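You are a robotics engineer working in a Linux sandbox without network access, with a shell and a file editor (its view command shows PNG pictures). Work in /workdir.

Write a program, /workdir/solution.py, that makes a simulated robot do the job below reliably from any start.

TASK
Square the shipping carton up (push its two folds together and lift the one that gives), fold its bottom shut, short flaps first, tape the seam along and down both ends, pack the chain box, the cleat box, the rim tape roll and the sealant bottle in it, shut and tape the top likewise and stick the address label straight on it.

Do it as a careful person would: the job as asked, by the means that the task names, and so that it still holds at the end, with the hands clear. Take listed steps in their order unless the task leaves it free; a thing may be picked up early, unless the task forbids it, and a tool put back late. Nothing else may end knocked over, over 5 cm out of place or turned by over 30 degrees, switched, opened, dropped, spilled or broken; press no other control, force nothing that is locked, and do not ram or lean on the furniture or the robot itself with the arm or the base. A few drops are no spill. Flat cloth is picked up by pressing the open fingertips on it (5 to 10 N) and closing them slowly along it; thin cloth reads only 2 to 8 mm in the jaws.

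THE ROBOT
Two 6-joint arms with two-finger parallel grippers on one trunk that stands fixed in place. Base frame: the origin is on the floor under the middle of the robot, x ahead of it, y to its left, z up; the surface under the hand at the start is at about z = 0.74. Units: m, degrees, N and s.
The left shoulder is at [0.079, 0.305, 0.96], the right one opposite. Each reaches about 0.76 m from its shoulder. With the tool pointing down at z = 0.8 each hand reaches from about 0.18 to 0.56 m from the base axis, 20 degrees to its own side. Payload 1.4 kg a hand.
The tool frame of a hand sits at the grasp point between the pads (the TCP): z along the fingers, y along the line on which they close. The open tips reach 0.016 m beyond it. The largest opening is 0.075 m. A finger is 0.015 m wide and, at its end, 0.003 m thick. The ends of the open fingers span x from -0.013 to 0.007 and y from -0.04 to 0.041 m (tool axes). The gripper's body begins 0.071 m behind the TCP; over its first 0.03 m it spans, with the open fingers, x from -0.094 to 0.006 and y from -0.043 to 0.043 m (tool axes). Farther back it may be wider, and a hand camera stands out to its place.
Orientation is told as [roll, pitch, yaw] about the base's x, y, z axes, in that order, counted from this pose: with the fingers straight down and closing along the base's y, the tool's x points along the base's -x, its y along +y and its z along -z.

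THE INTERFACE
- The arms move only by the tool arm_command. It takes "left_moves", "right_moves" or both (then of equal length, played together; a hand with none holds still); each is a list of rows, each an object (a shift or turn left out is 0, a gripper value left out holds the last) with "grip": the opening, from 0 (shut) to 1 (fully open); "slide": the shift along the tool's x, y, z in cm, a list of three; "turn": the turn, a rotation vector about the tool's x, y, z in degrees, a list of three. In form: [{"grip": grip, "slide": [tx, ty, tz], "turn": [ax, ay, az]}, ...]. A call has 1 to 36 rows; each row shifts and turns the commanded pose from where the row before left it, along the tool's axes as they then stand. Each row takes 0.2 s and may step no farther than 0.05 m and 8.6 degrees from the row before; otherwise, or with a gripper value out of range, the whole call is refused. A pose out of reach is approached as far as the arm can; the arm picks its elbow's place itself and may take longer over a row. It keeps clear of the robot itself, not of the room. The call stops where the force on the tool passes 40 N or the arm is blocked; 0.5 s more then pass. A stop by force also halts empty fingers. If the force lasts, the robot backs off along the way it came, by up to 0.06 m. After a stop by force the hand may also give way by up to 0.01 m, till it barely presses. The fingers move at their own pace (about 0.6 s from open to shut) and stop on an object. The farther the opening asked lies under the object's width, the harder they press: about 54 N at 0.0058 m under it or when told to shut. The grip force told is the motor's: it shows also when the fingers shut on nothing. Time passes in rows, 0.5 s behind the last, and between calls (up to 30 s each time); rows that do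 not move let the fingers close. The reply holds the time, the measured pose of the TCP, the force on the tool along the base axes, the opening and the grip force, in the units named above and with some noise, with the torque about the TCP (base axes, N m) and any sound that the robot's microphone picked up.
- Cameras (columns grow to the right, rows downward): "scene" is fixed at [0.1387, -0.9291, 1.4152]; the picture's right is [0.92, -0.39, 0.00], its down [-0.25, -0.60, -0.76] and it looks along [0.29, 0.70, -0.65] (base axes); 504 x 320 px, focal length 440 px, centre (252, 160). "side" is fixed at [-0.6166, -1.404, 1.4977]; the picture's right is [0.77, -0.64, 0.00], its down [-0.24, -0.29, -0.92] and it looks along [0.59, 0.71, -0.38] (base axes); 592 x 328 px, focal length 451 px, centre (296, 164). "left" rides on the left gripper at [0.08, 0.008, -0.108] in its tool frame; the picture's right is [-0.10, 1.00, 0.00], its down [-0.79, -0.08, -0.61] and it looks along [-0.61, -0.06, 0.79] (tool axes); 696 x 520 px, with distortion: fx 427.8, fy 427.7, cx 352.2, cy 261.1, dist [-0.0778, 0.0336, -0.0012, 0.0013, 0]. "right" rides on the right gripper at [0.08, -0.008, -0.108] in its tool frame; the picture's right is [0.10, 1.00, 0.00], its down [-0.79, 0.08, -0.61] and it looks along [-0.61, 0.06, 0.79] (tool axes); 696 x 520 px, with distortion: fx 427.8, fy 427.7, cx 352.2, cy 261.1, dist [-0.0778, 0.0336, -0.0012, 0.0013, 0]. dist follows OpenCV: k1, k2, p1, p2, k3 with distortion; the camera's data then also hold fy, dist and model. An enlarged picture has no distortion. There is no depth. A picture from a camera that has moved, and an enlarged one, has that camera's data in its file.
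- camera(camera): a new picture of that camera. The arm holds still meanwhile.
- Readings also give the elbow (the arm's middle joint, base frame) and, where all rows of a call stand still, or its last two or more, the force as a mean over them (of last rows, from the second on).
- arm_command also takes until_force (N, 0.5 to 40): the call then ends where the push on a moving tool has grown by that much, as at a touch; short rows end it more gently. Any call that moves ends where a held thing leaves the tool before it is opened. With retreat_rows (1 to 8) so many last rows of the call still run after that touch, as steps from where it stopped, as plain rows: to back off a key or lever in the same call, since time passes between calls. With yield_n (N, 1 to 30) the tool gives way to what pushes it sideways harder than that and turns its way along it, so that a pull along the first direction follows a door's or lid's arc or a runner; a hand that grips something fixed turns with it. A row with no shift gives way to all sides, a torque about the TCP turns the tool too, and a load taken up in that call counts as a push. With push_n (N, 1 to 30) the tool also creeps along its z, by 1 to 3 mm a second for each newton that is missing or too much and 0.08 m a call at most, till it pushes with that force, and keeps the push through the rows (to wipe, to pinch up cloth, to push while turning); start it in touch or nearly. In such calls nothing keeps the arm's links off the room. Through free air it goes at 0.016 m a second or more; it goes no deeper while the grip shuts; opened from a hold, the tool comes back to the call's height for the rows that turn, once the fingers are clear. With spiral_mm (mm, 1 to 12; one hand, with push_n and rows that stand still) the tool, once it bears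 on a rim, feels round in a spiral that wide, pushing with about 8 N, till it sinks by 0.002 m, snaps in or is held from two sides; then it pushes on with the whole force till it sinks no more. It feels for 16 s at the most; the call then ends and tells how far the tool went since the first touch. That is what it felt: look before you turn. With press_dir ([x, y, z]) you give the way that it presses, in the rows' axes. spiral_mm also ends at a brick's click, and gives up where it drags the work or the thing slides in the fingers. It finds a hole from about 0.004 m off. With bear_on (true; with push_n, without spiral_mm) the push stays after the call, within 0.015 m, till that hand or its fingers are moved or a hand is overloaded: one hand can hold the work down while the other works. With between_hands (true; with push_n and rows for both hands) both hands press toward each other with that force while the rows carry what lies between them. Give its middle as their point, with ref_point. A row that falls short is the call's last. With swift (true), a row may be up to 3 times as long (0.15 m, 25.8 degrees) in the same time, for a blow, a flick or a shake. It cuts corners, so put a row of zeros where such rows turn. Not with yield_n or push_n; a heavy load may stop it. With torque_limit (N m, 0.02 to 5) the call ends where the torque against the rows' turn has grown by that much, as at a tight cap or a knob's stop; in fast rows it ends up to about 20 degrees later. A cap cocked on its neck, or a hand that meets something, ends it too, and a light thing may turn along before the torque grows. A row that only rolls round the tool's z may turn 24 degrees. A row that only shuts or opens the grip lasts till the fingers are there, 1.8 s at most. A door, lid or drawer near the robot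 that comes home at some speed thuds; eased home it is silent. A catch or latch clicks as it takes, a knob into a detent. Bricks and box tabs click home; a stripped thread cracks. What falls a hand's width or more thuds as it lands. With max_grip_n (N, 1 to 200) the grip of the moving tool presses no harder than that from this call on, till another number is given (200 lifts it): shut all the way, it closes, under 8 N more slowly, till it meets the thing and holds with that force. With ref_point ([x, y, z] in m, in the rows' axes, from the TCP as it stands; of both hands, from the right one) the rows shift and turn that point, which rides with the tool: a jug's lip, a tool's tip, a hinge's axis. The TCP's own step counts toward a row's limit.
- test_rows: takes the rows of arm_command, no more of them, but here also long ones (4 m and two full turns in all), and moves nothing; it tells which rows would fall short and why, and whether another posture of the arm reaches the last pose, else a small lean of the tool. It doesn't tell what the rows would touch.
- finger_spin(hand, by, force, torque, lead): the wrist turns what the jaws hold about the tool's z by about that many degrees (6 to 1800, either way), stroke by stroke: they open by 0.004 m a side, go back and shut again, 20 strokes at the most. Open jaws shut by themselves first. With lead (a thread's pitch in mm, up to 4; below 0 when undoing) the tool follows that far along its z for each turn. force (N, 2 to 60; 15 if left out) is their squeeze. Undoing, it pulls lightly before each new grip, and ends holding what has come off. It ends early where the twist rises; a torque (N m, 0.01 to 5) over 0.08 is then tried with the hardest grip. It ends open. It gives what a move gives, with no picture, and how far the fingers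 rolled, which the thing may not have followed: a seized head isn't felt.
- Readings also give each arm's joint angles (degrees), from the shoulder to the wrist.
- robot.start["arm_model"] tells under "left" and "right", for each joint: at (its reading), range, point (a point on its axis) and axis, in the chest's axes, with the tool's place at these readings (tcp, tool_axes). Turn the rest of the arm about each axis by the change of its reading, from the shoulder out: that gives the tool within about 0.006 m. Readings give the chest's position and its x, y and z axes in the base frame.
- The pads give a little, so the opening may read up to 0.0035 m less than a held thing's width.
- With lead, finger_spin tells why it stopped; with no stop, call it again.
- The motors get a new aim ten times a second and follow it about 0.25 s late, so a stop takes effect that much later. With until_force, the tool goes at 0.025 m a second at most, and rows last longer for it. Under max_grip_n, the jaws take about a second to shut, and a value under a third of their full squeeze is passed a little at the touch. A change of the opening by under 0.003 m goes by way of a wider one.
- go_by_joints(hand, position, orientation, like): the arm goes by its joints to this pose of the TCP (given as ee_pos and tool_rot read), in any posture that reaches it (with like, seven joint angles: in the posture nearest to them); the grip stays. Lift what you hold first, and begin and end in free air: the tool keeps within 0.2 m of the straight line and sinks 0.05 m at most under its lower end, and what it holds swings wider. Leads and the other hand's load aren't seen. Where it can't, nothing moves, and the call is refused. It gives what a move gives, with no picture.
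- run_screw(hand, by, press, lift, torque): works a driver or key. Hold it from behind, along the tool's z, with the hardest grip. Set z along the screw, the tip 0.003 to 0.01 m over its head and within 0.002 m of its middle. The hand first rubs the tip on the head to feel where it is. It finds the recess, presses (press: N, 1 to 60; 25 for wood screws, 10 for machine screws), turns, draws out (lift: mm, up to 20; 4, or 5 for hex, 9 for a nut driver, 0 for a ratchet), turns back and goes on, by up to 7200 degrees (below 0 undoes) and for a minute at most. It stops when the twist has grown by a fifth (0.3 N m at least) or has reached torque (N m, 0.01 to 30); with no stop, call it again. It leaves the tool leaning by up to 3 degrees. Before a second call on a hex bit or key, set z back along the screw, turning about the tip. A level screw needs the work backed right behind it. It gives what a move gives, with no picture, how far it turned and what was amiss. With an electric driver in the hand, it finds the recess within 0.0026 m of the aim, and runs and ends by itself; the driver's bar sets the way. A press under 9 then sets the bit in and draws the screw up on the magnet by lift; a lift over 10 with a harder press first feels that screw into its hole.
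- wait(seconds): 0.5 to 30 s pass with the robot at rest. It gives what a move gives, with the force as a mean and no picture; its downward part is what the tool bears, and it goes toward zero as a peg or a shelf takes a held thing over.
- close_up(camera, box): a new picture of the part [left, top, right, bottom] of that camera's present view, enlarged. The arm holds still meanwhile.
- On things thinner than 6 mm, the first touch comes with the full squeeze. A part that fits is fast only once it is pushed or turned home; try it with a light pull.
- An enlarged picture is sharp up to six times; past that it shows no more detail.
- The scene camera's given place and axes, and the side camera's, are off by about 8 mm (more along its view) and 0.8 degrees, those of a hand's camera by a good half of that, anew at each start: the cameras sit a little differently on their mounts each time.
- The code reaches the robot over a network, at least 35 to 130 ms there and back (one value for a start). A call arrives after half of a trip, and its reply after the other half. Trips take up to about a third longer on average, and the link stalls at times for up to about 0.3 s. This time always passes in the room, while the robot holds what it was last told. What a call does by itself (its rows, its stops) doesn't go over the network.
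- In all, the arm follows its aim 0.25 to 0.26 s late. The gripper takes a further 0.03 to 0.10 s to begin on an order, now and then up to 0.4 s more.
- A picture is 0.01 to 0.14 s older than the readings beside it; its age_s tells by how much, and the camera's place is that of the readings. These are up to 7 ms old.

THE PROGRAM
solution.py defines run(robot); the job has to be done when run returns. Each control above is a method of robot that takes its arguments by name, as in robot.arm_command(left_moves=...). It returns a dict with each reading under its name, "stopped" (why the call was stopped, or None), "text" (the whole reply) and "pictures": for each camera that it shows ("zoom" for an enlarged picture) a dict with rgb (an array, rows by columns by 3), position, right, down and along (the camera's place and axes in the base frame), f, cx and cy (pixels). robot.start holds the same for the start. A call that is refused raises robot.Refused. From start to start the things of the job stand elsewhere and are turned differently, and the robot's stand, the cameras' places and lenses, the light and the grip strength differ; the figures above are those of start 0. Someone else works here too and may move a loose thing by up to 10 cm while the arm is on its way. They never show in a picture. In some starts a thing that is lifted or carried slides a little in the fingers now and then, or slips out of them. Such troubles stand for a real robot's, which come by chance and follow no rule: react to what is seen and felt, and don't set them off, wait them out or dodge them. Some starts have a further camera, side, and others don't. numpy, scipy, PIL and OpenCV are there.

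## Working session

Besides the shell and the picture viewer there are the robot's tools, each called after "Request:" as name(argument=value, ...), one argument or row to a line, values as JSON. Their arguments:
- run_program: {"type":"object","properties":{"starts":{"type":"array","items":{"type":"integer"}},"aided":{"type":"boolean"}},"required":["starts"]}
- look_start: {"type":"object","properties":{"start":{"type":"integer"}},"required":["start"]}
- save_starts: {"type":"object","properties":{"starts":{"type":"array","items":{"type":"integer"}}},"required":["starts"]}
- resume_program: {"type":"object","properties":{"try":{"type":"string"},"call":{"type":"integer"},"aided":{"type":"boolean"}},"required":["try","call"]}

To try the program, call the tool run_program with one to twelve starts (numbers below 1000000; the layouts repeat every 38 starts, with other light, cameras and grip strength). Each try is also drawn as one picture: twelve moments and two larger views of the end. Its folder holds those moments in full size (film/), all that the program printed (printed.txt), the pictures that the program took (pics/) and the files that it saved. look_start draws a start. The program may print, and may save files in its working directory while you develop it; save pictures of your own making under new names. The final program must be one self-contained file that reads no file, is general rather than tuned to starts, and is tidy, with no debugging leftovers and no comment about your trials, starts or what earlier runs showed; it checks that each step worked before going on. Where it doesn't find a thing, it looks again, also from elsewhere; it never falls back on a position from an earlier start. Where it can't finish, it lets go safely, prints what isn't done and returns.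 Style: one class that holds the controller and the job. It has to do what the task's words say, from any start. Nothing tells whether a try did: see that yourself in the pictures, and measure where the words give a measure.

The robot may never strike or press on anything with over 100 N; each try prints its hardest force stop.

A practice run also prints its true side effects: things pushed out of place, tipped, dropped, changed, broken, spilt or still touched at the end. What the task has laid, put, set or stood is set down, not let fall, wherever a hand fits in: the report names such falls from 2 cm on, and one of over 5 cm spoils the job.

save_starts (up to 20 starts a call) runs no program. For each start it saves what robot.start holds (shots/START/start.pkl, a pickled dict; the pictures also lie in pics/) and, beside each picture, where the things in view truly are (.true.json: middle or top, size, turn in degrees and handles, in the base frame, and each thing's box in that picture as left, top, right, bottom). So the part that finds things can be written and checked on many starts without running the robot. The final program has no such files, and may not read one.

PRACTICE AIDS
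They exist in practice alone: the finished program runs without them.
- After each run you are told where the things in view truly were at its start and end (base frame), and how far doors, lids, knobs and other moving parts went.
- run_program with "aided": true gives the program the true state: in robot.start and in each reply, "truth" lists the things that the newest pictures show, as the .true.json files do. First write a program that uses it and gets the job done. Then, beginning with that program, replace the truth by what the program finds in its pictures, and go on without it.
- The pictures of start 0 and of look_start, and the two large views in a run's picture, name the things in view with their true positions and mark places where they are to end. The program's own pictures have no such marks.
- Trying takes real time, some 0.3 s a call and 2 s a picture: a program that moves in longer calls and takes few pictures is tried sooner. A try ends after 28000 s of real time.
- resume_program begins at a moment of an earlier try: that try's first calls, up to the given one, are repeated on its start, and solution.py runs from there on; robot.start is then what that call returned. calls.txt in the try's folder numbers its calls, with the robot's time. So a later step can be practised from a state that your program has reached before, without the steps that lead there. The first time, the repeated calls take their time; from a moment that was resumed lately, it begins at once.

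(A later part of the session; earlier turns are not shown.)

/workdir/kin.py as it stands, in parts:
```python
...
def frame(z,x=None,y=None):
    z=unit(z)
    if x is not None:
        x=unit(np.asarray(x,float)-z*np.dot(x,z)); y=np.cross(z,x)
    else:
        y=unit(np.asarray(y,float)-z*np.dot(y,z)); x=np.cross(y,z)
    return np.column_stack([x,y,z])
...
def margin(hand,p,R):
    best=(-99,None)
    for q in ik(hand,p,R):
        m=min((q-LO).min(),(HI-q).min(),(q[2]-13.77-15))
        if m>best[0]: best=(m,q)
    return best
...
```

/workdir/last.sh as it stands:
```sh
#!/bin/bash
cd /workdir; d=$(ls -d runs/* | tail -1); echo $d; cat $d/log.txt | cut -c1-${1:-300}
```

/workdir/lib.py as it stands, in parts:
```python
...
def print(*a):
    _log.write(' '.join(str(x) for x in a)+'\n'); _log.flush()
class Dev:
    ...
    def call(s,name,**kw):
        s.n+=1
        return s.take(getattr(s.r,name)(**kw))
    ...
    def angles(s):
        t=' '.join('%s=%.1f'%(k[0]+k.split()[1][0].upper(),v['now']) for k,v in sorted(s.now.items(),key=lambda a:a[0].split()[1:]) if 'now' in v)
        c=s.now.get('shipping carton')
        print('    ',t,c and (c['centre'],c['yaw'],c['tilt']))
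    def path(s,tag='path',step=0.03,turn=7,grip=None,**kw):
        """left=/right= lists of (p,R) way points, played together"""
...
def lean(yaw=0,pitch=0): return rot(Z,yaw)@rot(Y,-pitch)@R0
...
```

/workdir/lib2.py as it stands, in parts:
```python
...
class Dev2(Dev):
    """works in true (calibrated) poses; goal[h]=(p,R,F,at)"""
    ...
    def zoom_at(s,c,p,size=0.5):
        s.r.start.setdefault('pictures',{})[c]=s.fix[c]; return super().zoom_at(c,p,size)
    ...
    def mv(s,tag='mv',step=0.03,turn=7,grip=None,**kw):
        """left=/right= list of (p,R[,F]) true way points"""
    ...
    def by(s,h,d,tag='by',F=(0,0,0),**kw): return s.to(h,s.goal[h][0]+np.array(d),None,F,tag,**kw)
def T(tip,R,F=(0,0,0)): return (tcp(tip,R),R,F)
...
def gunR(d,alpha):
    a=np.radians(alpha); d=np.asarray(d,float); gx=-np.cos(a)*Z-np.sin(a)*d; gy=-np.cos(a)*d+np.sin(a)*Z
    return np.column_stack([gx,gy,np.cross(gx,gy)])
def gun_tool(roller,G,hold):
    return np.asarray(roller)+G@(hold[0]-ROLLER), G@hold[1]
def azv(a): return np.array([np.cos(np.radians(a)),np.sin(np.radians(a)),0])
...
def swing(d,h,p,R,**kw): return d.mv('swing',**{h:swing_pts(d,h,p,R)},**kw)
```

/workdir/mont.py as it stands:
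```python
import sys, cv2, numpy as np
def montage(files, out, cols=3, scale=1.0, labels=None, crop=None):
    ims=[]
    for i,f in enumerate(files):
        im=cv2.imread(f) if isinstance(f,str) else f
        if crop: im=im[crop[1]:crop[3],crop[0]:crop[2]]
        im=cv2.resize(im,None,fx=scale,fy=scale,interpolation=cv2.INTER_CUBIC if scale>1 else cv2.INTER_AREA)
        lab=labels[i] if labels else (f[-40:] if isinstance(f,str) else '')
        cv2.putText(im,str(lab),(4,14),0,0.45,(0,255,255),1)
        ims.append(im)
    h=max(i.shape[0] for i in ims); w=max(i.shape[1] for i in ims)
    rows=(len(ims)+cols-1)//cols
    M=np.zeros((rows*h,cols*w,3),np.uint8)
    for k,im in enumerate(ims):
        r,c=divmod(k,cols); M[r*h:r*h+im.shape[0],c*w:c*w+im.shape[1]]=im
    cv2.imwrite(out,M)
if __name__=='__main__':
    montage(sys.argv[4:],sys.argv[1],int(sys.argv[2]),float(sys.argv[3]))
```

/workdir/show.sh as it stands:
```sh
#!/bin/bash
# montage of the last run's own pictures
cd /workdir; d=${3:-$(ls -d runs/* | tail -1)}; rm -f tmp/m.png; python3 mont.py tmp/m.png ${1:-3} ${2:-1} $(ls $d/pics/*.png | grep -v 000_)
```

```bash
cd /workdir; ./last.sh 260; ./show.sh 3 0.7
```

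```text
runs/027_start37
resumed 92.2 92.3
[1 94s] mv | l [ 0.327 -0.017  0.997] e[ 1 -1  0] a0 F[0 0 0] w0 | r [ 0.528 -0.303  0.998] e[-2 -1  1] a0 F[0 0 0] w0
[2 97s] mv | l [ 0.332 -0.155  0.978] e[1 1 1] a1 F[0 1 0] w0 | r [ 0.527 -0.163  0.979] e[ 3 -1  2] a1 F[-1  0  0] w0
[4 98s] 0 | l [ 0.341 -0.156  0.978] e[-6  0  1] a1 F[1 0 0] w0 | r [ 0.516 -0.163  0.98 ] e[ 7 -1  3] a2 F[-2  0  0] w0
     fB=1.5 bB=1.5 lB=76.6 rB=76.1 fT=0.8 bT=0.9 lT=0.8 rT=-0.0 bW=92.3 lW=87.7 rW=87.7 ([0.344, -0.155, 0.869], -90.0, 90)
[5 100s] 15 | l [ 0.355 -0.152  0.976] e[-6  4  0] a1 F[ 3 -1 -1] w0 | r [ 0.503 -0.163  0.979] e[ 9 -1  3] a2 F[-5  0 -1] w0
     fB=7.5 bB=11.6 rB=76.1 lB=76.6 fT=0.8 bT=0.8 rT=-0.0 lT=0.8 bW=90.0 rW=90.0 lW=90.0 ([0.347, -0.152, 0.869], -94.0, 90)
[6 101s] 30 | l [ 0.36  -0.152  0.974] e[-15   4   3] a2 F[ 8 -3 -5] w0 | r [ 0.502 -0.164  0.979] e[21 -2  7] a5 F[-12  -2  -3] w0
     fB=11.4 bB=11.8 lB=76.7 rB=76.2 fT=0.4 bT=1.1 lT=0.8 rT=-0.0 bW=90.0 rW=90.0 lW=90.0 ([0.348, -0.152, 0.869], -94.0, 90)
[7 102s] 50 | l [ 0.361 -0.153  0.968] e[-31   3   7] a5 F[ 9 -6 -8] w0 | r [ 0.503 -0.164  0.979] e[38 -2 18] a10 F[-15  -3  -5] w0
     fB=12.0 bB=11.9 lB=76.7 rB=76.3 fT=-0.2 bT=1.8 lT=0.8 rT=-0.0 bW=90.1 lW=89.9 rW=89.9 ([0.349, -0.152, 0.869], -94.0, 90)
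[9 103s] 70 | l [ 0.365 -0.155  0.966] e[-37   1  21] a5 F[  9  -9 -12] w0 | r [ 0.509 -0.165  0.979] e[55 -3 34] a15 F[-17  -4  -7] w0
     fB=12.2 bB=12.1 lB=76.8 rB=76.6 fT=-4.0 bT=5.5 lT=0.8 rT=-0.0 bW=90.1 lW=89.9 rW=89.9 ([0.354, -0.153, 0.869], -94.0, 90)
[10 104s] 90 | l [ 0.366 -0.158  0.95 ] e[-41  -2  24] a5 F[  8  -9 -13] w0 | r [ 0.518 -0.165  0.978] e[68 -3 52] a19 F[-17  -4  -9] w0
     fB=12.5 bB=12.3 lB=77.0 rB=76.8 fT=-9.6 bT=11.3 lT=0.8 rT=-0.0 bW=90.1 lW=89.9 rW=89.9 ([0.361, -0.153, 0.868], -94.0, 90)
[12 106s] 10 | l [ 0.362 -0.16   0.958] e[-44  -4  32] a6 F[  9 -10 -18] w0 | r [ 0.538 -0.165  0.995] e[88 -3 69] a26 F[-25  -8 -14] w0 STOP in row 2 (right hand): the arm was blocked (hand on something 
     fB=0.8 bB=1.6 lB=76.7 rB=76.2 fT=-0.2 lT=0.8 rT=-0.0 bW=90.2 lW=89.8 rW=89.8 ([0.375, -0.156, 0.869], -95.0, 90)
[13 110s] 15 | l [ 0.369 -0.155  0.926] e[-37   1   0] a6 F[  6  -6 -17] w0 | r [ 0.539 -0.164  1.004] e[90 -2 78] a28 F[-24  -8 -20] w0 STOP in row 16 (right hand): the arm was blocked (hand on something
     fB=2.5 bB=1.2 lB=76.6 rB=76.2 fT=-1.4 lT=0.8 rT=-0.0 bW=91.0 lW=89.0 rW=89.0 ([0.384, -0.157, 0.869], -96.0, 90)
[14 114s] 6 | l [ 0.375 -0.148  0.919] e[-32   8  -7] a8 F[ 3 -6 -6] w0 | r [ 0.472 -0.17   0.943] e[22 -8 17] a7 F[  1   3 -11] w0
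     fB=-0.5 rB=76.1 bB=1.2 lB=76.6 fT=-1.1 rT=-0.0 lT=0.8 bW=92.0 rW=88.0 lW=88.0 ([0.39, -0.157, 0.869], -95.0, 90)
[16 136s] 70 | l [ 0.365 -0.15   0.93 ] e[-36   6 -16] a8 F[ 4 -4  2] w0 | r [ 0.463 -0.171  0.948] e[ 8 -9  2] a4 F[ 1  2 -2] w0
     fB=-1.2 rB=76.1 bB=1.2 lB=76.5 fT=-0.5 rT=-0.0 lT=0.8 bW=92.4 rW=87.6 lW=87.6 ([0.391, -0.157, 0.869], -95.0, 90)
[17 138s] 50 | l [ 0.369 -0.152  0.939] e[-21   4 -23] a6 F[ 2 -1  4] w0 | r [ 0.462 -0.17   0.953] e[-4 -8 -9] a4 F[2 2 0] w0
     fB=-1.2 rB=76.1 bB=1.2 lB=76.5 fT=-0.5 rT=-0.0 lT=0.8 bW=92.4 rW=87.6 lW=87.6 ([0.391, -0.157, 0.869], -95.0, 90)
[18 139s] 30 | l [ 0.377 -0.156  0.963] e[  3   0 -10] a1 F[-2  2  3] w0 | r [ 0.462 -0.166  0.957] e[-20  -4 -16] a6 F[5 1 1] w0
     fB=-1.2 rB=76.1 bB=1.2 lB=76.5 fT=-0.5 rT=-0.0 lT=0.8 bW=92.4 rW=87.6 lW=87.6 ([0.391, -0.157, 0.869], -95.0, 90)
[19 140s] 10 | l [ 0.361 -0.155  0.965] e[  6   1 -12] a2 F[-2  3  3] w0 | r [ 0.48  -0.165  0.96 ] e[-21  -3 -17] a6 F[4 1 2] w0
     fB=-1.2 bB=1.2 rB=76.1 lB=76.5 fT=-0.5 rT=-0.0 lT=0.8 bW=92.4 rW=87.6 lW=87.6 ([0.391, -0.157, 0.869], -95.0, 90)
     fB=-1.2 bB=1.2 rB=76.1 lB=76.5 fT=-0.5 rT=-0.0 lT=0.8 bW=92.4 rW=87.6 lW=87.6 ([0.391, -0.157, 0.869], -95.0, 90)
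```

View /workdir/tmp/m.png

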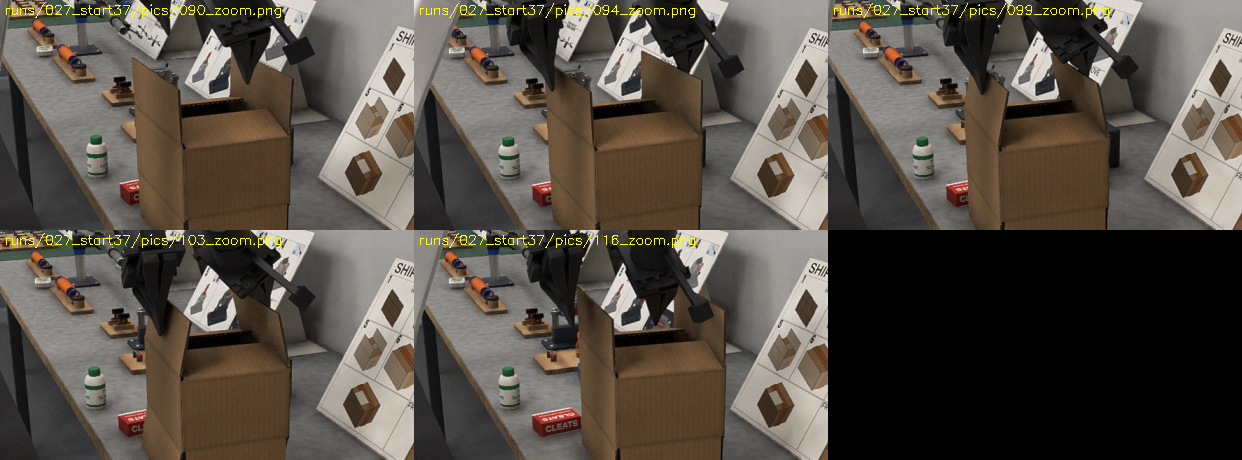

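```bash
cd /workdir
cat > solution.py <<'EOF'
import sys; sys.path.insert(0,'/workdir')
from lib2 import *
from lib import print
def run(robot):
    d=Dev2(robot,37,'024_start37')
    c=np.array([.426,-.158,.918]); S={'left':1,'right':-1}
    def P(h,a,r=.06,out=.002,f=0):
        s=S[h]; l=np.interp(a,[0,110,160],[.55,.55,.28]); R=frame([.12,-l*s,-np.sqrt(1-l*l)],x=[0,s,0]); a=np.radians(a); e=np.array([0,-s*np.sin(a),np.cos(a)]); n=np.array([0,s*np.cos(a),np.sin(a)])
        return T(c+[0,s*.1055,0]+e*r+n*out,R,-n*f)
    d.by('right',[0,-.1,.02],grip={'right':0})
    for h in S:
        p,Q,_=P(h,0,out=.04); swing(d,h,p+[0,0,.02],Q,grip={h:0})
    d.mv(**{h:[P(h,0,out=.012)] for h in S},step=.01)
    last=0
    for top,hold in ((60,0),(90,0),(90,30),(120,0),(150,0),(150,30),(160,0),(170,0)):
        d.mv(str(top),**{h:[P(h,a,f=min(4,a/6)) for a in list(range(last+10,top+1,10))] for h in S},step=.007); d.angles()
        if hold: d.call('wait',seconds=hold)
        if top>=160: d.zoom_at('side',c,0.6)
        last=max(0,top-80)
        d.mv('back',**{h:[P(h,a,out=.008) for a in range(top-10,last-1,-10)] for h in S},step=.007); d.angles()
EOF
```

```text
(no output)
```

Request:
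resume_program(
  try="024_start37",
  call=45,
  aided=true,
)

```text
start 37: the program ran to its end; ended at 202 s after 24 calls; force stops 0; side effects: none; picture: runs/028_start37/film.png
truly, at the start (base frame, m): shipping carton middle [0.515, -0.165, 0.742], turned -90.0 degrees; chain box middle [0.539, 0.225, 0.754], turned -13.0 degrees; shipping carton inside top [0.468, -0.165, 0.818], turned -90.0 degrees; cleat box middle [0.376, 0.013, 0.753], turned -174.0 degrees; rim tape roll middle [0.598, -0.029, 0.753], turned -8.0 degrees; sealant bottle middle [0.329, 0.147, 0.777], turned -115.0 degrees; address label middle [0.59, 0.11, 0.815], turned -90.0 degrees; shipping carton front bottom flap middle [0.424, -0.165, 0.742], turned to 0.0 degrees (shut 90.0, open 0.0); shipping carton left bottom flap middle [0.428, -0.135, 0.748], turned to 0.0 degrees (shut 90.0, open 0.0); shipping carton back bottom flap middle [0.424, -0.315, 0.751], turned to 0.0 degrees (shut 90.0, open 0.0); shipping carton right bottom flap middle [0.428, -0.345, 0.744], turned to -0.0 degrees (shut 90.0, open 0.0); shipping carton left wall middle [0.515, -0.135, 0.748], turned to 2.0 degrees (shut 90.0, open 0.0); shipping carton back wall middle [0.515, -0.315, 0.751], turned to 178.0 degrees (shut 90.0, open 0.0); shipping carton right wall middle [0.515, -0.345, 0.744], turned to 2.0 degrees (shut 90.0, open 0.0); pad pin middle [0.465, 0.348, 0.766], turned 14.0 degrees; shipping carton left top flap middle [0.602, -0.135, 0.748], turned to 0.0 degrees (shut 90.0, open 0.0)
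truly, at the end (base frame, m): shipping carton middle [0.355, -0.157, 0.869], turned -89.0 degrees; chain box middle [0.539, 0.225, 0.754], turned -13.0 degrees; shipping carton inside top [0.432, -0.156, 0.916], turned -89.0 degrees; cleat box middle [0.376, 0.013, 0.753], turned -174.0 degrees; rim tape roll middle [0.6, 0.01, 0.753], turned -5.0 degrees; sealant bottle middle [0.329, 0.147, 0.777], turned -115.0 degrees; address label middle [0.59, 0.11, 0.815], turned -90.0 degrees; shipping carton left bottom flap middle [0.429, -0.09, 0.912], turned to 98.9 degrees (shut 90.0, open 0.0); shipping carton right bottom flap middle [0.434, -0.229, 0.913], turned to 97.7 degrees (shut 90.0, open 0.0); shipping carton left wall middle [0.43, -0.053, 0.869], turned to 87.5 degrees (shut 90.0, open 0.0); shipping carton right wall middle [0.433, -0.266, 0.869], turned to 87.5 degrees (shut 90.0, open 0.0); shipping carton front bottom flap middle [0.354, -0.157, 0.96], turned to -1.4 degrees (shut 90.0, open 0.0); shipping carton back bottom flap middle [0.51, -0.162, 0.96], turned to -2.8 degrees (shut 90.0, open 0.0); shipping carton back wall middle [0.509, -0.162, 0.869], turned to 92.5 degrees (shut 90.0, open 0.0); shipping carton left top flap middle [0.43, -0.053, 0.782], turned to 0.8 degrees (shut 90.0, open 0.0); shipping carton right top flap middle [0.433, -0.266, 0.782], turned to -0.0 degrees (shut 90.0, open 0.0)
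truly, parts that move: shipping carton front bottom flap turns from 90 (shut) to 0 (open) degrees: 0 at the start, -2.2 to 1 on the way, -1.4 at the end; shipping carton left bottom flap turns from 90 (shut) to 0 (open) degrees: 0 at the start, 0 to 163.1 on the way, 98.9 at the end; shipping carton back bottom flap turns from 90 (shut) to 0 (open) degrees: 0 at the start, -3 to 0.4 on the way, -2.8 at the end; shipping carton right bottom flap turns from 90 (shut) to 0 (open) degrees: -0 at the start, -0 to 161 on the way, 97.7 at the end; shipping carton left wall turns from 90 (shut) to 0 (open) degrees: 2 at the start, 2 to 87.8 on the way, 87.5 at the end; shipping carton back wall turns from 90 (shut) to 0 (open) degrees: 178 at the start, 92.2 to 178 on the way, 92.5 at the end; shipping carton right wall turns from 90 (shut) to 0 (open) degrees: 2 at the start, 2 to 87.8 on the way, 87.5 at the end; shipping carton left top flap turns from 90 (shut) to 0 (open) degrees: 0 at the start, 0 to 0.9 on the way, 0.8 at the end
```

```bash
cd /workdir; ./last.sh 170 | sed -e 's/[lrfb]T=[-0-9.]* //g'
```

```text
runs/028_start37
resumed 62.9 63.0
[1 64s] by | r [ 0.481 -0.262  1.032] e[ 1 -2 -1] a0 F[0 0 1] w0
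[2 70s] swing | l [ 0.427 -0.012  0.997] e[ 1  1 -1] a0 F[-1  1  0] w0
[3 73s] swing | r [ 0.426 -0.304  0.997] e[ 0  0 -1] a0 F[0 0 1] w0
[4 74s] mv | l [ 0.425 -0.039  0.979] e[-1  2  1] a0 F[0 0 0] w0 | r [ 0.427 -0.276  0.977] e[ 1 -1 -1] a0 F[0 0 0] w0
[5 78s] 60 | l [ 0.422 -0.099  0.949] e[-4  4 -1] a1 F[ 0 -3 -4] w0 | r [ 0.429 -0.215  0.95 ] e[ 3 -3  0] a1 F[ 0  3 -3] w0
     lB=57.2 rB=56.0 fB=-2.2 bB=-2.0 lW=85.7 rW=85.7 bW=94.3 ([0.35, -0.154, 0.869], -89.0, 90)
[6 81s] back | l [ 0.426 -0.046  0.974] e[ 0 -2 -4] a0 F[0 1 1] w0 | r [ 0.426 -0.272  0.977] e[ 0 -1 -1] a0 F[0 0 0] w0
     lB=26.8 rB=26.0 fB=-1.5 bB=-2.0 lW=85.4 rW=85.4 bW=94.6 ([0.35, -0.154, 0.869], -89.0, 90)
[7 85s] 90 | l [ 0.427 -0.115  0.922] e[ 1 -3  2] a1 F[-1  1 -4] w0 | r [ 0.428 -0.203  0.92 ] e[2 0 0] a0 F[ 0  0 -4] w0
     lB=91.5 rB=93.3 fB=-1.5 bB=-3.0 rW=87.5 lW=87.5 bW=92.5 ([0.355, -0.157, 0.869], -89.0, 90)
[8 89s] back | l [ 0.426 -0.057  0.975] e[ 0 -2 -4] a0 F[0 1 1] w0 | r [ 0.426 -0.261  0.978] e[ 0  0 -1] a0 F[0 0 0] w0
     lB=45.5 rB=46.1 fB=-1.5 bB=-3.0 lW=87.4 rW=87.4 bW=92.6 ([0.353, -0.157, 0.869], -89.0, 90)
[9 93s] 90 | l [ 0.42  -0.112  0.916] e[-6  0 -4] a1 F[ 1 -1 -4] w0 | r [ 0.424 -0.203  0.919] e[-2  0 -1] a1 F[ 1  0 -4] w0
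     lB=97.8 rB=94.9 fB=-1.5 bB=-3.0 lW=87.5 rW=87.5 bW=92.5 ([0.354, -0.157, 0.869], -89.0, 90)
[11 128s] back | l [ 0.426 -0.055  0.975] e[ 0  0 -4] a1 F[0 0 1] w0 | r [ 0.426 -0.261  0.978] e[0 0 0] a0 F[0 0 0] w0
     lB=58.9 rB=56.7 fB=-1.4 bB=-2.9 lW=87.5 rW=87.5 bW=92.5 ([0.354, -0.157, 0.869], -89.0, 90)
[12 133s] 120 | l [ 0.43  -0.106  0.886] e[ 4 -1 -4] a1 F[-1  4 -2] w0 | r [ 0.429 -0.213  0.888] e[ 3 -3 -1] a1 F[-1 -2 -3] w0
     lB=128.3 rB=127.4 fB=-1.4 bB=-2.9 lW=87.7 rW=87.7 bW=92.3 ([0.355, -0.157, 0.869], -90.0, 90)
[13 137s] back | l [ 0.427 -0.088  0.966] e[ 1 -3 -3] a0 F[-1  1  1] w0 | r [ 0.427 -0.23   0.967] e[ 1  1 -2] a0 F[-1 -1  1] w0
     lB=67.5 rB=66.1 fB=-1.4 bB=-2.9 lW=87.6 rW=87.6 bW=92.4 ([0.354, -0.157, 0.869], -90.0, 90)
[14 142s] 150 | l [ 0.43  -0.083  0.864] e[ 4  1 -3] a1 F[-1  4 -1] w0 | r [ 0.429 -0.237  0.867] e[ 3 -5  0] a1 F[-1 -3 -2] w0
     lB=158.8 rB=159.1 fB=-1.4 bB=-2.9 lW=87.6 rW=87.6 bW=92.4 ([0.354, -0.157, 0.869], -90.0, 90)
[15 146s] back | l [ 0.425 -0.108  0.939] e[-1 -2 -7] a0 F[-1  2  2] w0 | r [ 0.427 -0.209  0.944] e[ 1  1 -2] a0 F[-1 -1  1] w0
     lB=83.3 rB=83.5 fB=-1.4 bB=-2.9 lW=87.6 rW=87.6 bW=92.4 ([0.354, -0.157, 0.869], -90.0, 90)
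[16 150s] 150 | l [ 0.43  -0.082  0.863] e[ 4  2 -4] a1 F[-1  3 -1] w0 | r [ 0.428 -0.238  0.867] e[ 2 -6  0] a1 F[ 0 -2 -2] w0
     lB=159.6 rB=159.6 fB=-1.4 bB=-2.9 lW=87.6 rW=87.6 bW=92.4 ([0.354, -0.157, 0.869], -90.0, 90)
[18 185s] back | l [ 0.426 -0.109  0.94 ] e[ 0 -3 -6] a0 F[0 1 2] w0 | r [ 0.426 -0.21   0.942] e[ 0  0 -4] a0 F[-1 -1  2] w0
     lB=98.6 rB=97.4 fB=-1.4 bB=-2.9 lW=87.6 rW=87.6 bW=92.4 ([0.354, -0.157, 0.869], -90.0, 90)
[19 189s] 160 | l [ 0.43  -0.078  0.862] e[ 4 -3 -1] a1 F[-1  5  0] w0 | r [ 0.426 -0.239  0.865] e[0 2 3] a1 F[ 1 -4 -3] w0
     lB=163.1 rB=161.0 fB=-1.4 bB=-2.8 lW=87.6 rW=87.6 bW=92.3 ([0.354, -0.157, 0.869], -90.0, 90)
[21 193s] back | l [ 0.425 -0.113  0.93 ] e[-1 -3 -7] a0 F[-1  2  2] w0 | r [ 0.427 -0.204  0.933] e[ 1  1 -3] a0 F[-1 -1  2] w0
     lB=98.9 rB=97.7 fB=-1.4 bB=-2.8 lW=87.5 rW=87.5 bW=92.5 ([0.354, -0.157, 0.869], -90.0, 90)
[22 198s] 170 | l [ 0.431 -0.079  0.863] e[  5 -14   4] a3 F[-2  7  0] w0 | r [ 0.428 -0.239  0.865] e[ 2 12  6] a2 F[ 2 -5 -3] w0
     lB=161.3 rB=160.0 fB=-1.4 bB=-2.8 lW=87.8 rW=87.8 bW=92.2 ([0.356, -0.157, 0.869], -90.0, 90)
[24 202s] back | l [ 0.426 -0.115  0.923] e[ 0 -2 -3] a0 F[0 1 1] w0 | r [ 0.426 -0.202  0.922] e[ 0  2 -4] a0 F[-1 -1  2] w0
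     lB=98.9 rB=97.7 fB=-1.4 bB=-2.8 lW=87.5 rW=87.5 bW=92.5 ([0.355, -0.157, 0.869], -89.0, 90)
```

```bash
cd /workdir
cat > solution.py <<'EOF'
import sys; sys.path.insert(0,'/workdir')
from lib2 import *
from lib import print
def run(robot):
    d=Dev2(robot,37,'028_start37')
    c=np.array([.432,-.159,.922]); S={'left':-1,'right':1}
    R={'left':frame([.1,-.6,-.8],x=[0,1,0]),'right':frame([.1,.65,-.75],x=[0,-1,0])}
    def P(h,a,r=.055,out=.004,f=0):
        s=S[h]; a=np.radians(a); e=np.array([-s*np.sin(a),0,np.cos(a)]); n=np.array([s*np.cos(a),0,np.sin(a)])
        return T(c+[s*.0765,-s*.001,0]+e*r+n*out,R[h],-n*f)
    d.mv(**{h:[(d.goal[h][0]+[0,-S[h]*.13,.06],R[h]),(P(h,0,out=.025)[0]+[0,-S[h]*.14,.0],R[h])] for h in S})
    d.mv(**{h:[P(h,0,out=.02)] for h in S},step=.01)
    for a in (0,15,30,50,70,90):
        d.mv(str(a),**{h:[P(h,a,f=min(6,a/5))] for h in S},step=.007); d.angles()
        if a in (50,90): d.zoom_at('side',c,0.6)
    t0=time.time()
    for hold in (0,15,15,30,60,120):
        d.mv('down',**{h:[P(h,a,f=7) for a in (70,80,90)] for h in S},step=.01); d.angles()
        for k in range(hold//15): d.call('wait',seconds=15)
        d.mv('back',**{h:[P(h,a,out=.008) for a in (80,70,60,50,40)] for h in S},step=.01); d.angles(); print(hold,time.time()-t0)
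    d.zoom_at('side',c,0.6)
    for k in range(3):
        d.call('wait',seconds=20);d.angles()
EOF
```

```text
(no output)
```

Request:
resume_program(
  try="028_start37",
  call=69,
  aided=true,
)

```text
start 37: the program ran to its end; ended at 548 s after 42 calls; force stops 0; side effects: none; picture: runs/029_start37/film.png
truly, at the start (base frame, m): shipping carton middle [0.515, -0.165, 0.742], turned -90.0 degrees; chain box middle [0.539, 0.225, 0.754], turned -13.0 degrees; shipping carton inside top [0.468, -0.165, 0.818], turned -90.0 degrees; cleat box middle [0.376, 0.013, 0.753], turned -174.0 degrees; rim tape roll middle [0.598, -0.029, 0.753], turned -8.0 degrees; sealant bottle middle [0.329, 0.147, 0.777], turned -115.0 degrees; address label middle [0.59, 0.11, 0.815], turned -90.0 degrees; shipping carton front bottom flap middle [0.424, -0.165, 0.742], turned to 0.0 degrees (shut 90.0, open 0.0); shipping carton left bottom flap middle [0.428, -0.135, 0.748], turned to 0.0 degrees (shut 90.0, open 0.0); shipping carton back bottom flap middle [0.424, -0.315, 0.751], turned to 0.0 degrees (shut 90.0, open 0.0); shipping carton right bottom flap middle [0.428, -0.345, 0.744], turned to -0.0 degrees (shut 90.0, open 0.0); shipping carton left wall middle [0.515, -0.135, 0.748], turned to 2.0 degrees (shut 90.0, open 0.0); shipping carton back wall middle [0.515, -0.315, 0.751], turned to 178.0 degrees (shut 90.0, open 0.0); shipping carton right wall middle [0.515, -0.345, 0.744], turned to 2.0 degrees (shut 90.0, open 0.0); pad pin middle [0.465, 0.348, 0.766], turned 14.0 degrees; shipping carton left top flap middle [0.602, -0.135, 0.748], turned to 0.0 degrees (shut 90.0, open 0.0)
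truly, at the end (base frame, m): shipping carton middle [0.396, -0.096, 0.869], turned -66.0 degrees; chain box middle [0.539, 0.225, 0.754], turned -13.0 degrees; shipping carton inside top [0.466, -0.066, 0.916], turned -66.0 degrees; cleat box middle [0.364, 0.036, 0.753], turned -164.0 degrees; rim tape roll middle [0.6, 0.01, 0.753], turned -5.0 degrees; sealant bottle middle [0.329, 0.147, 0.777], turned -115.0 degrees; address label middle [0.59, 0.11, 0.815], turned -90.0 degrees; shipping carton front bottom flap middle [0.396, -0.096, 0.96], turned to 0.1 degrees (shut 90.0, open 0.0); shipping carton right bottom flap middle [0.497, -0.131, 0.913], turned to 97.3 degrees (shut 90.0, open 0.0); shipping carton right wall middle [0.51, -0.166, 0.869], turned to 87.4 degrees (shut 90.0, open 0.0); shipping carton back bottom flap middle [0.54, -0.04, 0.96], turned to -1.2 degrees (shut 90.0, open 0.0); shipping carton left bottom flap middle [0.438, -0.006, 0.913], turned to 98.4 degrees (shut 90.0, open 0.0); shipping carton back wall middle [0.539, -0.041, 0.869], turned to 92.6 degrees (shut 90.0, open 0.0); shipping carton right top flap middle [0.51, -0.166, 0.782], turned to -0.0 degrees (shut 90.0, open 0.0); shipping carton front top flap middle [0.396, -0.096, 0.778], turned to -0.4 degrees (shut 90.0, open 0.0); shipping carton left wall middle [0.425, 0.029, 0.869], turned to 87.4 degrees (shut 90.0, open 0.0)
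truly, parts that move: shipping carton front bottom flap turns from 90 (shut) to 0 (open) degrees: 0 at the start, -2.2 to 2.6 on the way, 0.1 at the end; shipping carton left bottom flap turns from 90 (shut) to 0 (open) degrees: 0 at the start, 0 to 163.1 on the way, 98.4 at the end; shipping carton back bottom flap turns from 90 (shut) to 0 (open) degrees: 0 at the start, -3 to 0.4 on the way, -1.2 at the end; shipping carton right bottom flap turns from 90 (shut) to 0 (open) degrees: -0 at the start, -0 to 161 on the way, 97.3 at the end; shipping carton left wall turns from 90 (shut) to 0 (open) degrees: 2 at the start, 2 to 90.6 on the way, 87.4 at the end; shipping carton back wall turns from 90 (shut) to 0 (open) degrees: 178 at the start, 89.4 to 178 on the way, 92.6 at the end; shipping carton right wall turns from 90 (shut) to 0 (open) degrees: 2 at the start, 2 to 90.6 on the way, 87.4 at the end; shipping carton left top flap turns from 90 (shut) to 0 (open) degrees: 0 at the start, 0 to 0.9 on the way, 0.8 at the end
```

```bash
cd /workdir; ./last.sh 170 | sed -e 's/[lrfb]T=[-0-9.]* //g';  ./show.sh 3 0.7
```

```text
runs/029_start37
resumed 201.6 201.6
!! limit right [ -20.   20.   79.   88.   48. -116.]
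!! limit right [ -18.   25.   73.   87.   48. -113.]
!! limit right [ -16.   31.   65.   87.   48. -110.]
!! limit right [ -14.   37.   55.   89.   48. -107.]
!! limit right [ -12.   45.   42.   92.   47. -105.]
!! out of reach mv right [28. 22. 15.  8.  0.  1.  1. -1. -4.]
[1 204s] mv | l [ 0.331 -0.02   0.976] e[ 0 -2 -1] a0 F[0 1 1] w0 | r [ 0.526 -0.302  0.976] e[-7 -2 -1] a2 F[-6  1  1] w0 // right hand out of reach, approached as far a
!! limit right [ -11.   44.   44.   90.   47. -103.]
!! limit right [  -9.   43.   47.   88.   47. -102.]
!! limit right [  -8.   41.   49.   86.   47. -100.]
!! out of reach mv right [-2. -0.  2.  3.  5.  7.  8. 10. 11. 13. 14. 15. 17. 18. 19.]
[2 208s] mv | l [ 0.337 -0.158  0.977] e[2 0 0] a0 F[0 1 0] w0 | r [ 0.523 -0.164  0.975] e[-5 -4 -2] a1 F[-3  0  0] w0
[3 209s] 0 | l [ 0.351 -0.16   0.979] e[-1 -2  2] a1 F[0 0 0] w0 | r [ 0.505 -0.163  0.974] e[-7 -3 -3] a1 F[-2  0  0] w0
     fB=1.0 rB=97.5 bB=-1.2 lB=98.7 rW=88.9 bW=91.1 lW=88.9 ([0.344, -0.106, 0.869], -73.0, 90)
[4 210s] 15 | l [ 0.381 -0.155  0.978] e[15  3  2] a3 F[ 0  0 -1] w0 | r [ 0.48  -0.16   0.968] e[-19   0  -9] a3 F[-2 -1  0] w0
     fB=1.2 rB=97.5 bB=-1.2 lB=98.7 rW=87.4 bW=92.6 lW=87.4 ([0.369, -0.104, 0.869], -67.0, 90)
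[5 211s] 30 | l [ 0.396 -0.149  0.964] e[17  9 -8] a4 F[ 2 -1 -1] w0 | r [ 0.463 -0.164  0.952] e[-21  -4 -19] a5 F[-4 -1  1] w0
     fB=1.9 rB=97.5 lB=98.7 bB=-1.2 rW=87.4 bW=92.6 lW=87.4 ([0.389, -0.1, 0.869], -65.0, 90)
[6 212s] 50 | l [ 0.386 -0.149  0.945] e[ -9   9 -16] a4 F[ 4 -2 -2] w0 | r [ 0.462 -0.172  0.935] e[ -7 -12 -25] a5 F[-7 -1  2] w0
     fB=2.3 rB=97.5 lB=98.7 bB=-1.2 rW=87.4 bW=92.6 lW=87.4 ([0.392, -0.099, 0.869], -64.0, 90)
[8 214s] 70 | l [ 0.382 -0.153  0.927] e[-24   5 -18] a6 F[ 5 -3 -3] w0 | r [ 0.467 -0.177  0.925] e[  9 -17 -20] a5 F[-8  0  1] w0
     fB=1.5 rB=97.5 lB=98.6 bB=-1.2 rW=87.7 bW=92.3 lW=87.7 ([0.394, -0.097, 0.869], -66.0, 90)
[9 215s] 90 | l [ 0.382 -0.156  0.922] e[-28   2  -4] a5 F[ 4 -5 -6] w0 | r [ 0.475 -0.176  0.925] e[ 21 -16  -1] a7 F[-6  1 -5] w0
     fB=2.3 rB=97.5 lB=98.6 bB=-1.2 rW=87.7 bW=92.3 lW=87.7 ([0.394, -0.097, 0.869], -66.0, 90)
[11 216s] down | l [ 0.381 -0.155  0.922] e[-30   3  -4] a6 F[ 4 -5 -7] w0 | r [ 0.473 -0.177  0.924] e[ 20 -17  -2] a6 F[-6  1 -6] w0
     fB=1.7 rB=97.5 lB=98.6 bB=-1.2 rW=87.4 bW=92.6 lW=87.4 ([0.394, -0.096, 0.869], -66.0, 90)
[12 218s] back | l [ 0.385 -0.156  0.962] e[ 0  2 -7] a1 F[0 0 1] w0 | r [ 0.473 -0.166  0.969] e[-7 -6 -1] a2 F[-1  1 -1] w0
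     fB=0.8 rB=97.5 bB=-1.2 lB=98.6 rW=87.4 bW=92.6 lW=87.4 ([0.394, -0.096, 0.869], -66.0, 90)
0 2.899763584136963
[13 220s] down | l [ 0.382 -0.148  0.92 ] e[-29  10  -6] a6 F[ 4 -6 -8] w0 | r [ 0.473 -0.172  0.925] e[ 20 -12  -1] a6 F[-5  0 -6] w0
     fB=2.6 rB=97.5 lB=98.6 bB=-1.2 rW=87.4 bW=92.6 lW=87.4 ([0.394, -0.096, 0.869], -66.0, 90)
[15 237s] back | l [ 0.384 -0.156  0.962] e[-1  2 -7] a1 F[0 0 1] w0 | r [ 0.473 -0.165  0.968] e[-6 -5 -1] a1 F[-2  0  0] w0
     fB=0.8 rB=97.5 bB=-1.2 lB=98.6 rW=87.4 bW=92.6 lW=87.4 ([0.394, -0.096, 0.869], -66.0, 90)
15 19.919883012771606
[16 239s] down | l [ 0.38  -0.149  0.921] e[-31   9  -5] a6 F[ 4 -7 -8] w0 | r [ 0.472 -0.174  0.925] e[ 19 -14  -1] a6 F[-5  1 -6] w0
     fB=0.9 rB=97.5 lB=98.6 bB=-1.2 rW=87.4 bW=92.6 lW=87.4 ([0.395, -0.096, 0.869], -66.0, 90)
[18 257s] back | l [ 0.384 -0.158  0.964] e[-1  0 -6] a1 F[1 0 1] w0 | r [ 0.472 -0.166  0.968] e[-7 -6 -2] a1 F[-2  0 -1] w0
     fB=0.3 rB=97.5 bB=-1.2 lB=98.6 rW=87.4 bW=92.6 lW=87.4 ([0.395, -0.096, 0.869], -66.0, 90)
15 36.20148205757141
[19 258s] down | l [ 0.381 -0.15   0.92 ] e[-30   8  -6] a6 F[ 4 -6 -8] w0 | r [ 0.472 -0.172  0.927] e[ 18 -12   1] a6 F[-5  0 -6] w0
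     fB=1.2 rB=97.5 lB=98.6 bB=-1.2 rW=87.4 bW=92.6 lW=87.4 ([0.395, -0.096, 0.869], -66.0, 90)
[22 292s] back | l [ 0.382 -0.157  0.962] e[-3  1 -7] a1 F[0 0 1] w0 | r [ 0.473 -0.166  0.969] e[-6 -6 -1] a2 F[-1  1 -1] w0
     fB=0.3 rB=97.4 bB=-1.2 lB=98.5 rW=87.4 bW=92.6 lW=87.4 ([0.395, -0.096, 0.869], -66.0, 90)
30 68.31474280357361
[23 293s] down | l [ 0.382 -0.15   0.921] e[-29   8  -5] a6 F[ 4 -6 -8] w0 | r [ 0.473 -0.175  0.925] e[ 19 -15  -1] a6 F[-5  1 -6] w0
     fB=1.4 rB=97.4 lB=98.5 bB=-1.2 rW=87.4 bW=92.6 lW=87.4 ([0.395, -0.096, 0.869], -66.0, 90)
[28 358s] back | l [ 0.383 -0.157  0.962] e[-2  1 -7] a1 F[0 0 1] w0 | r [ 0.473 -0.166  0.968] e[-6 -6 -1] a2 F[-2  0  0] w0
     fB=0.4 rB=97.4 bB=-1.2 lB=98.5 rW=87.4 bW=92.6 lW=87.4 ([0.395, -0.096, 0.869], -66.0, 90)
60 117.71955871582031
[29 359s] down | l [ 0.381 -0.15   0.921] e[-30   8  -5] a6 F[ 4 -6 -7] w0 | r [ 0.471 -0.174  0.926] e[ 18 -14   0] a6 F[-5  1 -6] w0
     fB=0.7 rB=97.4 lB=98.5 bB=-1.2 rW=87.4 bW=92.6 lW=87.4 ([0.396, -0.096, 0.869], -66.0, 90)
[38 486s] back | l [ 0.384 -0.158  0.964] e[-1  0 -5] a1 F[0 0 1] w0 | r [ 0.473 -0.165  0.969] e[-6 -5  0] a1 F[-1  1 -1] w0
     fB=0.1 rB=97.3 bB=-1.2 lB=98.4 rW=87.4 bW=92.6 lW=87.4 ([0.396, -0.096, 0.869], -66.0, 90)
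120 220.24365997314453
     fB=0.1 rB=97.3 bB=-1.2 lB=98.4 rW=87.4 bW=92.6 lW=87.4 ([0.396, -0.096, 0.869], -66.0, 90)
     fB=0.1 rB=97.3 bB=-1.2 lB=98.4 rW=87.4 bW=92.6 lW=87.4 ([0.396, -0.096, 0.869], -66.0, 90)
     fB=0.1 rB=97.3 bB=-1.2 lB=98.4 rW=87.4 bW=92.6 lW=87.4 ([0.396, -0.096, 0.869], -66.0, 90)
```

View /workdir/tmp/m.png

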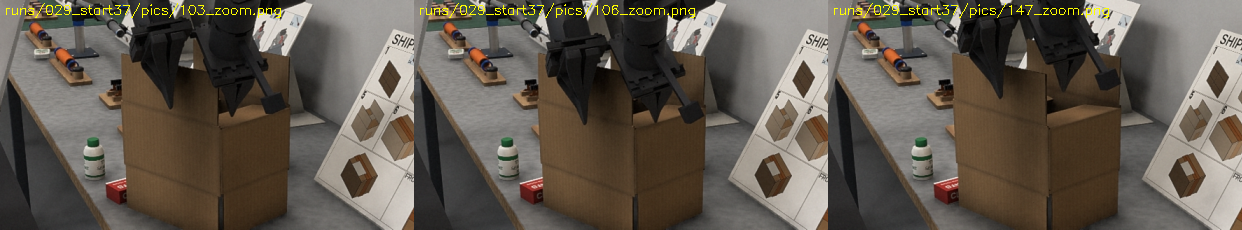

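```bash
cd /workdir; cat > tmp/scan_gun.py <<'EOF'
import sys,os; sys.path.insert(0,'/workdir'); os.chdir('/workdir/tmp')
from lib2 import *
import builtins; pr=builtins.print
def gpath(c,psi,H,a1=15,a2=50):
    d=azv(psi); c=np.array([c[0],c[1],H]); a=.1065; r=.012
    return [(c-d*(a+r+.02)-Z*.05,a1),(c-d*(a+r)+Z*.01,a1),(c,(a1+a2)/2),(c+d*(a+r)+Z*.01,a2),(c+d*(a+r)-Z*.055,a2),(c+d*(a+r)-Z*.055,15)],d
def score(c,psi,hold):
    m=[]
    for H in (.924,.849):
        P,d=gpath(c,psi,H)
        m+=[margin('right',*gun_tool(p,gunR(d,al),hold))[0] for p,al in P]
    return min(m)
for yaw,pit in ((180,-25),(180,-40),(180,-50),(0,35),(0,20)):
    hold=(np.array([-.07,-.017,0]),lean(yaw,pit))
    pr('hold',yaw,pit,'z',np.round(hold[1][:,2],2),'x',np.round(hold[1][:,0],2))
    for c in ((.38,-.2),(.38,-.12),(.38,-.04),(.42,-.2),(.42,-.12),(.42,-.04),(.46,-.12)):
        pr('  ',c,[round(score(c,psi,hold)) for psi in (75,90,105,120,135,150,165,180)])
EOF
python3 tmp/scan_gun.py
```

```text
hold 180 -25 z [ 0.42 -0.   -0.91] x [ 0.91 -0.    0.42]
   (0.38, -0.2) [-99, -99, 17, 20, 25, 11, 7, -99]
   (0.38, -0.12) [-99, -99, -10, 20, 25, 24, 7, -5]
   (0.38, -0.04) [-99, -99, -99, 15, 26, 34, 19, 3]
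   (0.42, -0.2) [-99, -99, 20, 26, 25, 8, -1, -99]
   (0.42, -0.12) [-99, -99, 4, 24, 31, 22, 5, -99]
   (0.42, -0.04) [-99, -99, -99, 20, 30, 39, 17, -4]
   (0.46, -0.12) [-99, -99, 3, 28, 37, 21, 4, -99]
hold 180 -40 z [ 0.64 -0.   -0.77] x [ 0.77 -0.    0.64]
   (0.38, -0.2) [-99, -99, -99, 11, 24, 22, 7, -99]
   (0.38, -0.12) [-99, -99, -99, -14, 25, 28, 19, -3]
   (0.38, -0.04) [-99, -99, -99, -99, 14, 29, 23, -99]
   (0.42, -0.2) [-99, -99, -99, 25, 28, 20, -5, -99]
   (0.42, -0.12) [-99, -99, -99, 4, 27, 28, 7, -99]
   (0.42, -0.04) [-99, -99, -99, -99, 24, 24, -4, -99]
   (0.46, -0.12) [-99, -99, -99, 8, 29, 10, -99, -99]
hold 180 -50 z [ 0.77 -0.   -0.64] x [ 0.64 -0.    0.77]
   (0.38, -0.2) [-99, -99, -99, -14, 5, 12, -1, -99]
   (0.38, -0.12) [-99, -99, -99, -99, -2, 17, 6, -99]
   (0.38, -0.04) [-99, -99, -99, -99, -99, 16, -13, -99]
   (0.42, -0.2) [-99, -99, -99, -3, 17, 6, -99, -99]
   (0.42, -0.12) [-99, -99, -99, -99, 10, 7, -99, -99]
   (0.42, -0.04) [-99, -99, -99, -99, -99, -99, -99, -99]
   (0.46, -0.12) [-99, -99, -99, -99, -2, -99, -99, -99]
hold 0 35 z [ 0.57  0.   -0.82] x [-0.82  0.   -0.57]
   (0.38, -0.2) [-99, -54, -61, -58, -62, -52, -45, -25]
   (0.38, -0.12) [-99, -99, -51, -54, -61, -45, -32, -31]
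   (0.38, -0.04) [-99, -99, -99, -59, -59, -51, -35, -14]
   (0.42, -0.2) [-99, -53, -54, -60, -44, -30, -27, -99]
   (0.42, -0.12) [-99, -99, -59, -56, -54, -38, -18, -5]
   (0.42, -0.04) [-99, -99, -99, -51, -55, -46, -30, -7]
   (0.46, -0.12) [-99, -99, -52, -55, -50, -34, -13, -99]
hold 0 20 z [ 0.34  0.   -0.94] x [-0.94  0.   -0.34]
   (0.38, -0.2) [-61, -58, -57, -57, -46, -82, -22, -25]
   (0.38, -0.12) [-99, -60, -51, -54, -53, -42, -76, -25]
   (0.38, -0.04) [-99, -99, -55, -46, -46, -48, -37, -60]
   (0.42, -0.2) [-61, -52, -52, -53, -43, -66, -29, -99]
   (0.42, -0.12) [-99, -57, -47, -47, -49, -39, -60, -9]
   (0.42, -0.04) [-99, -99, -50, -44, -41, -45, -34, -14]
   (0.46, -0.12) [-99, -58, -46, -40, -47, -37, -20, -99]
```

View /workdir/shots/37/pics/000_side.png

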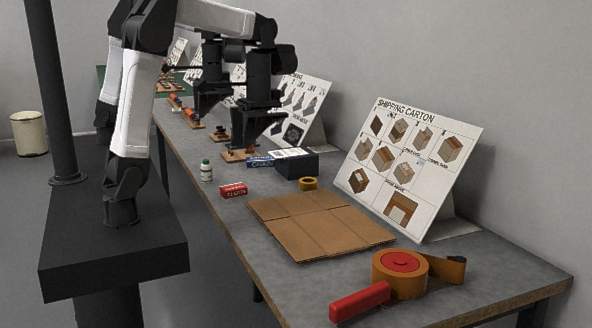

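```bash
cd /workdir
cat > solution.py <<'EOF'
import sys; sys.path.insert(0,'/workdir')
from lib2 import *
from lib import print
def run(robot):
    d=Dev2(robot,37,'024_start37')
    c=np.array([.426,-.158,.918]); S={'left':1,'right':-1}
    def P(h,a,r=.06,out=.002,f=0):
        s=S[h]; l=np.interp(a,[0,110,160],[.55,.55,.28]); R=frame([.12,-l*s,-np.sqrt(1-l*l)],x=[0,s,0]); a=np.radians(a); e=np.array([0,-s*np.sin(a),np.cos(a)]); n=np.array([0,s*np.cos(a),np.sin(a)])
        return T(c+[0,s*.1055,0]+e*r+n*out,R,-n*f)
    d.by('right',[0,-.1,.02],grip={'right':0})
    for h in S:
        p,Q,_=P(h,0,out=.04); swing(d,h,p+[0,0,.02],Q,grip={h:0})
    d.mv(**{h:[P(h,0,out=.012)] for h in S},step=.01)
    last=0
    for top,hold in ((100,0),(100,10),(100,20),(100,30),(100,60),(100,120)):
        d.mv(str(top),**{h:[P(h,a,f=min(3,a/6)) for a in list(range(last+10,top+1,10))] for h in S},step=.012); d.angles()
        for k in range(hold//10): robot.wait(seconds=10)
        last=40
        d.mv('back',**{h:[P(h,a,out=.008) for a in range(top-10,last-1,-10)] for h in S},step=.012); d.angles()
    for k in range(2): d.call('wait',seconds=20); d.angles()
EOF
```

```text
(no output)
```

Request:
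resume_program(
  try="024_start37",
  call=45,
  aided=true,
)

```text
start 37: the program ran to its end; ended at 393 s after 42 calls; force stops 0; side effects: none; picture: runs/030_start37/film.png
truly, at the start (base frame, m): shipping carton middle [0.515, -0.165, 0.742], turned -90.0 degrees; chain box middle [0.539, 0.225, 0.754], turned -13.0 degrees; shipping carton inside top [0.468, -0.165, 0.818], turned -90.0 degrees; cleat box middle [0.376, 0.013, 0.753], turned -174.0 degrees; rim tape roll middle [0.598, -0.029, 0.753], turned -8.0 degrees; sealant bottle middle [0.329, 0.147, 0.777], turned -115.0 degrees; address label middle [0.59, 0.11, 0.815], turned -90.0 degrees; shipping carton front bottom flap middle [0.424, -0.165, 0.742], turned to 0.0 degrees (shut 90.0, open 0.0); shipping carton left bottom flap middle [0.428, -0.135, 0.748], turned to 0.0 degrees (shut 90.0, open 0.0); shipping carton back bottom flap middle [0.424, -0.315, 0.751], turned to 0.0 degrees (shut 90.0, open 0.0); shipping carton right bottom flap middle [0.428, -0.345, 0.744], turned to -0.0 degrees (shut 90.0, open 0.0); shipping carton left wall middle [0.515, -0.135, 0.748], turned to 2.0 degrees (shut 90.0, open 0.0); shipping carton back wall middle [0.515, -0.315, 0.751], turned to 178.0 degrees (shut 90.0, open 0.0); shipping carton right wall middle [0.515, -0.345, 0.744], turned to 2.0 degrees (shut 90.0, open 0.0); pad pin middle [0.465, 0.348, 0.766], turned 14.0 degrees; shipping carton left top flap middle [0.602, -0.135, 0.748], turned to 0.0 degrees (shut 90.0, open 0.0)
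truly, at the end (base frame, m): shipping carton middle [0.353, -0.158, 0.869], turned -89.0 degrees; chain box middle [0.539, 0.225, 0.754], turned -13.0 degrees; cleat box middle [0.376, 0.013, 0.753], turned -174.0 degrees; rim tape roll middle [0.6, 0.01, 0.753], turned -5.0 degrees; sealant bottle middle [0.329, 0.147, 0.777], turned -115.0 degrees; address label middle [0.59, 0.11, 0.815], turned -90.0 degrees; shipping carton left bottom flap middle [0.428, -0.087, 0.934], turned to 65.5 degrees (shut 90.0, open 0.0); shipping carton right bottom flap middle [0.433, -0.232, 0.936], turned to 62.9 degrees (shut 90.0, open 0.0); shipping carton front bottom flap middle [0.353, -0.158, 0.96], turned to -1.1 degrees (shut 90.0, open 0.0); shipping carton left wall middle [0.428, -0.052, 0.869], turned to 87.6 degrees (shut 90.0, open 0.0); shipping carton right wall middle [0.432, -0.266, 0.869], turned to 87.6 degrees (shut 90.0, open 0.0); shipping carton back bottom flap middle [0.509, -0.161, 0.96], turned to -2.6 degrees (shut 90.0, open 0.0); shipping carton back wall middle [0.507, -0.161, 0.869], turned to 92.4 degrees (shut 90.0, open 0.0); shipping carton left top flap middle [0.428, -0.053, 0.782], turned to 0.7 degrees (shut 90.0, open 0.0); shipping carton right top flap middle [0.432, -0.266, 0.782], turned to -0.0 degrees (shut 90.0, open 0.0); shipping carton front top flap middle [0.353, -0.158, 0.778], turned to 0.1 degrees (shut 90.0, open 0.0)
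truly, parts that move: shipping carton front bottom flap turns from 90 (shut) to 0 (open) degrees: 0 at the start, -1.5 to 1 on the way, -1.1 at the end; shipping carton left bottom flap turns from 90 (shut) to 0 (open) degrees: 0 at the start, 0 to 109.6 on the way, 65.5 at the end; shipping carton back bottom flap turns from 90 (shut) to 0 (open) degrees: 0 at the start, -3 to 0.4 on the way, -2.6 at the end; shipping carton right bottom flap turns from 90 (shut) to 0 (open) degrees: -0 at the start, -0 to 105.5 on the way, 62.9 at the end; shipping carton left wall turns from 90 (shut) to 0 (open) degrees: 2 at the start, 2 to 87.7 on the way, 87.6 at the end; shipping carton back wall turns from 90 (shut) to 0 (open) degrees: 178 at the start, 92.3 to 178 on the way, 92.4 at the end; shipping carton right wall turns from 90 (shut) to 0 (open) degrees: 2 at the start, 2 to 87.7 on the way, 87.6 at the end; shipping carton left top flap turns from 90 (shut) to 0 (open) degrees: 0 at the start, 0 to 0.9 on the way, 0.7 at the end
```

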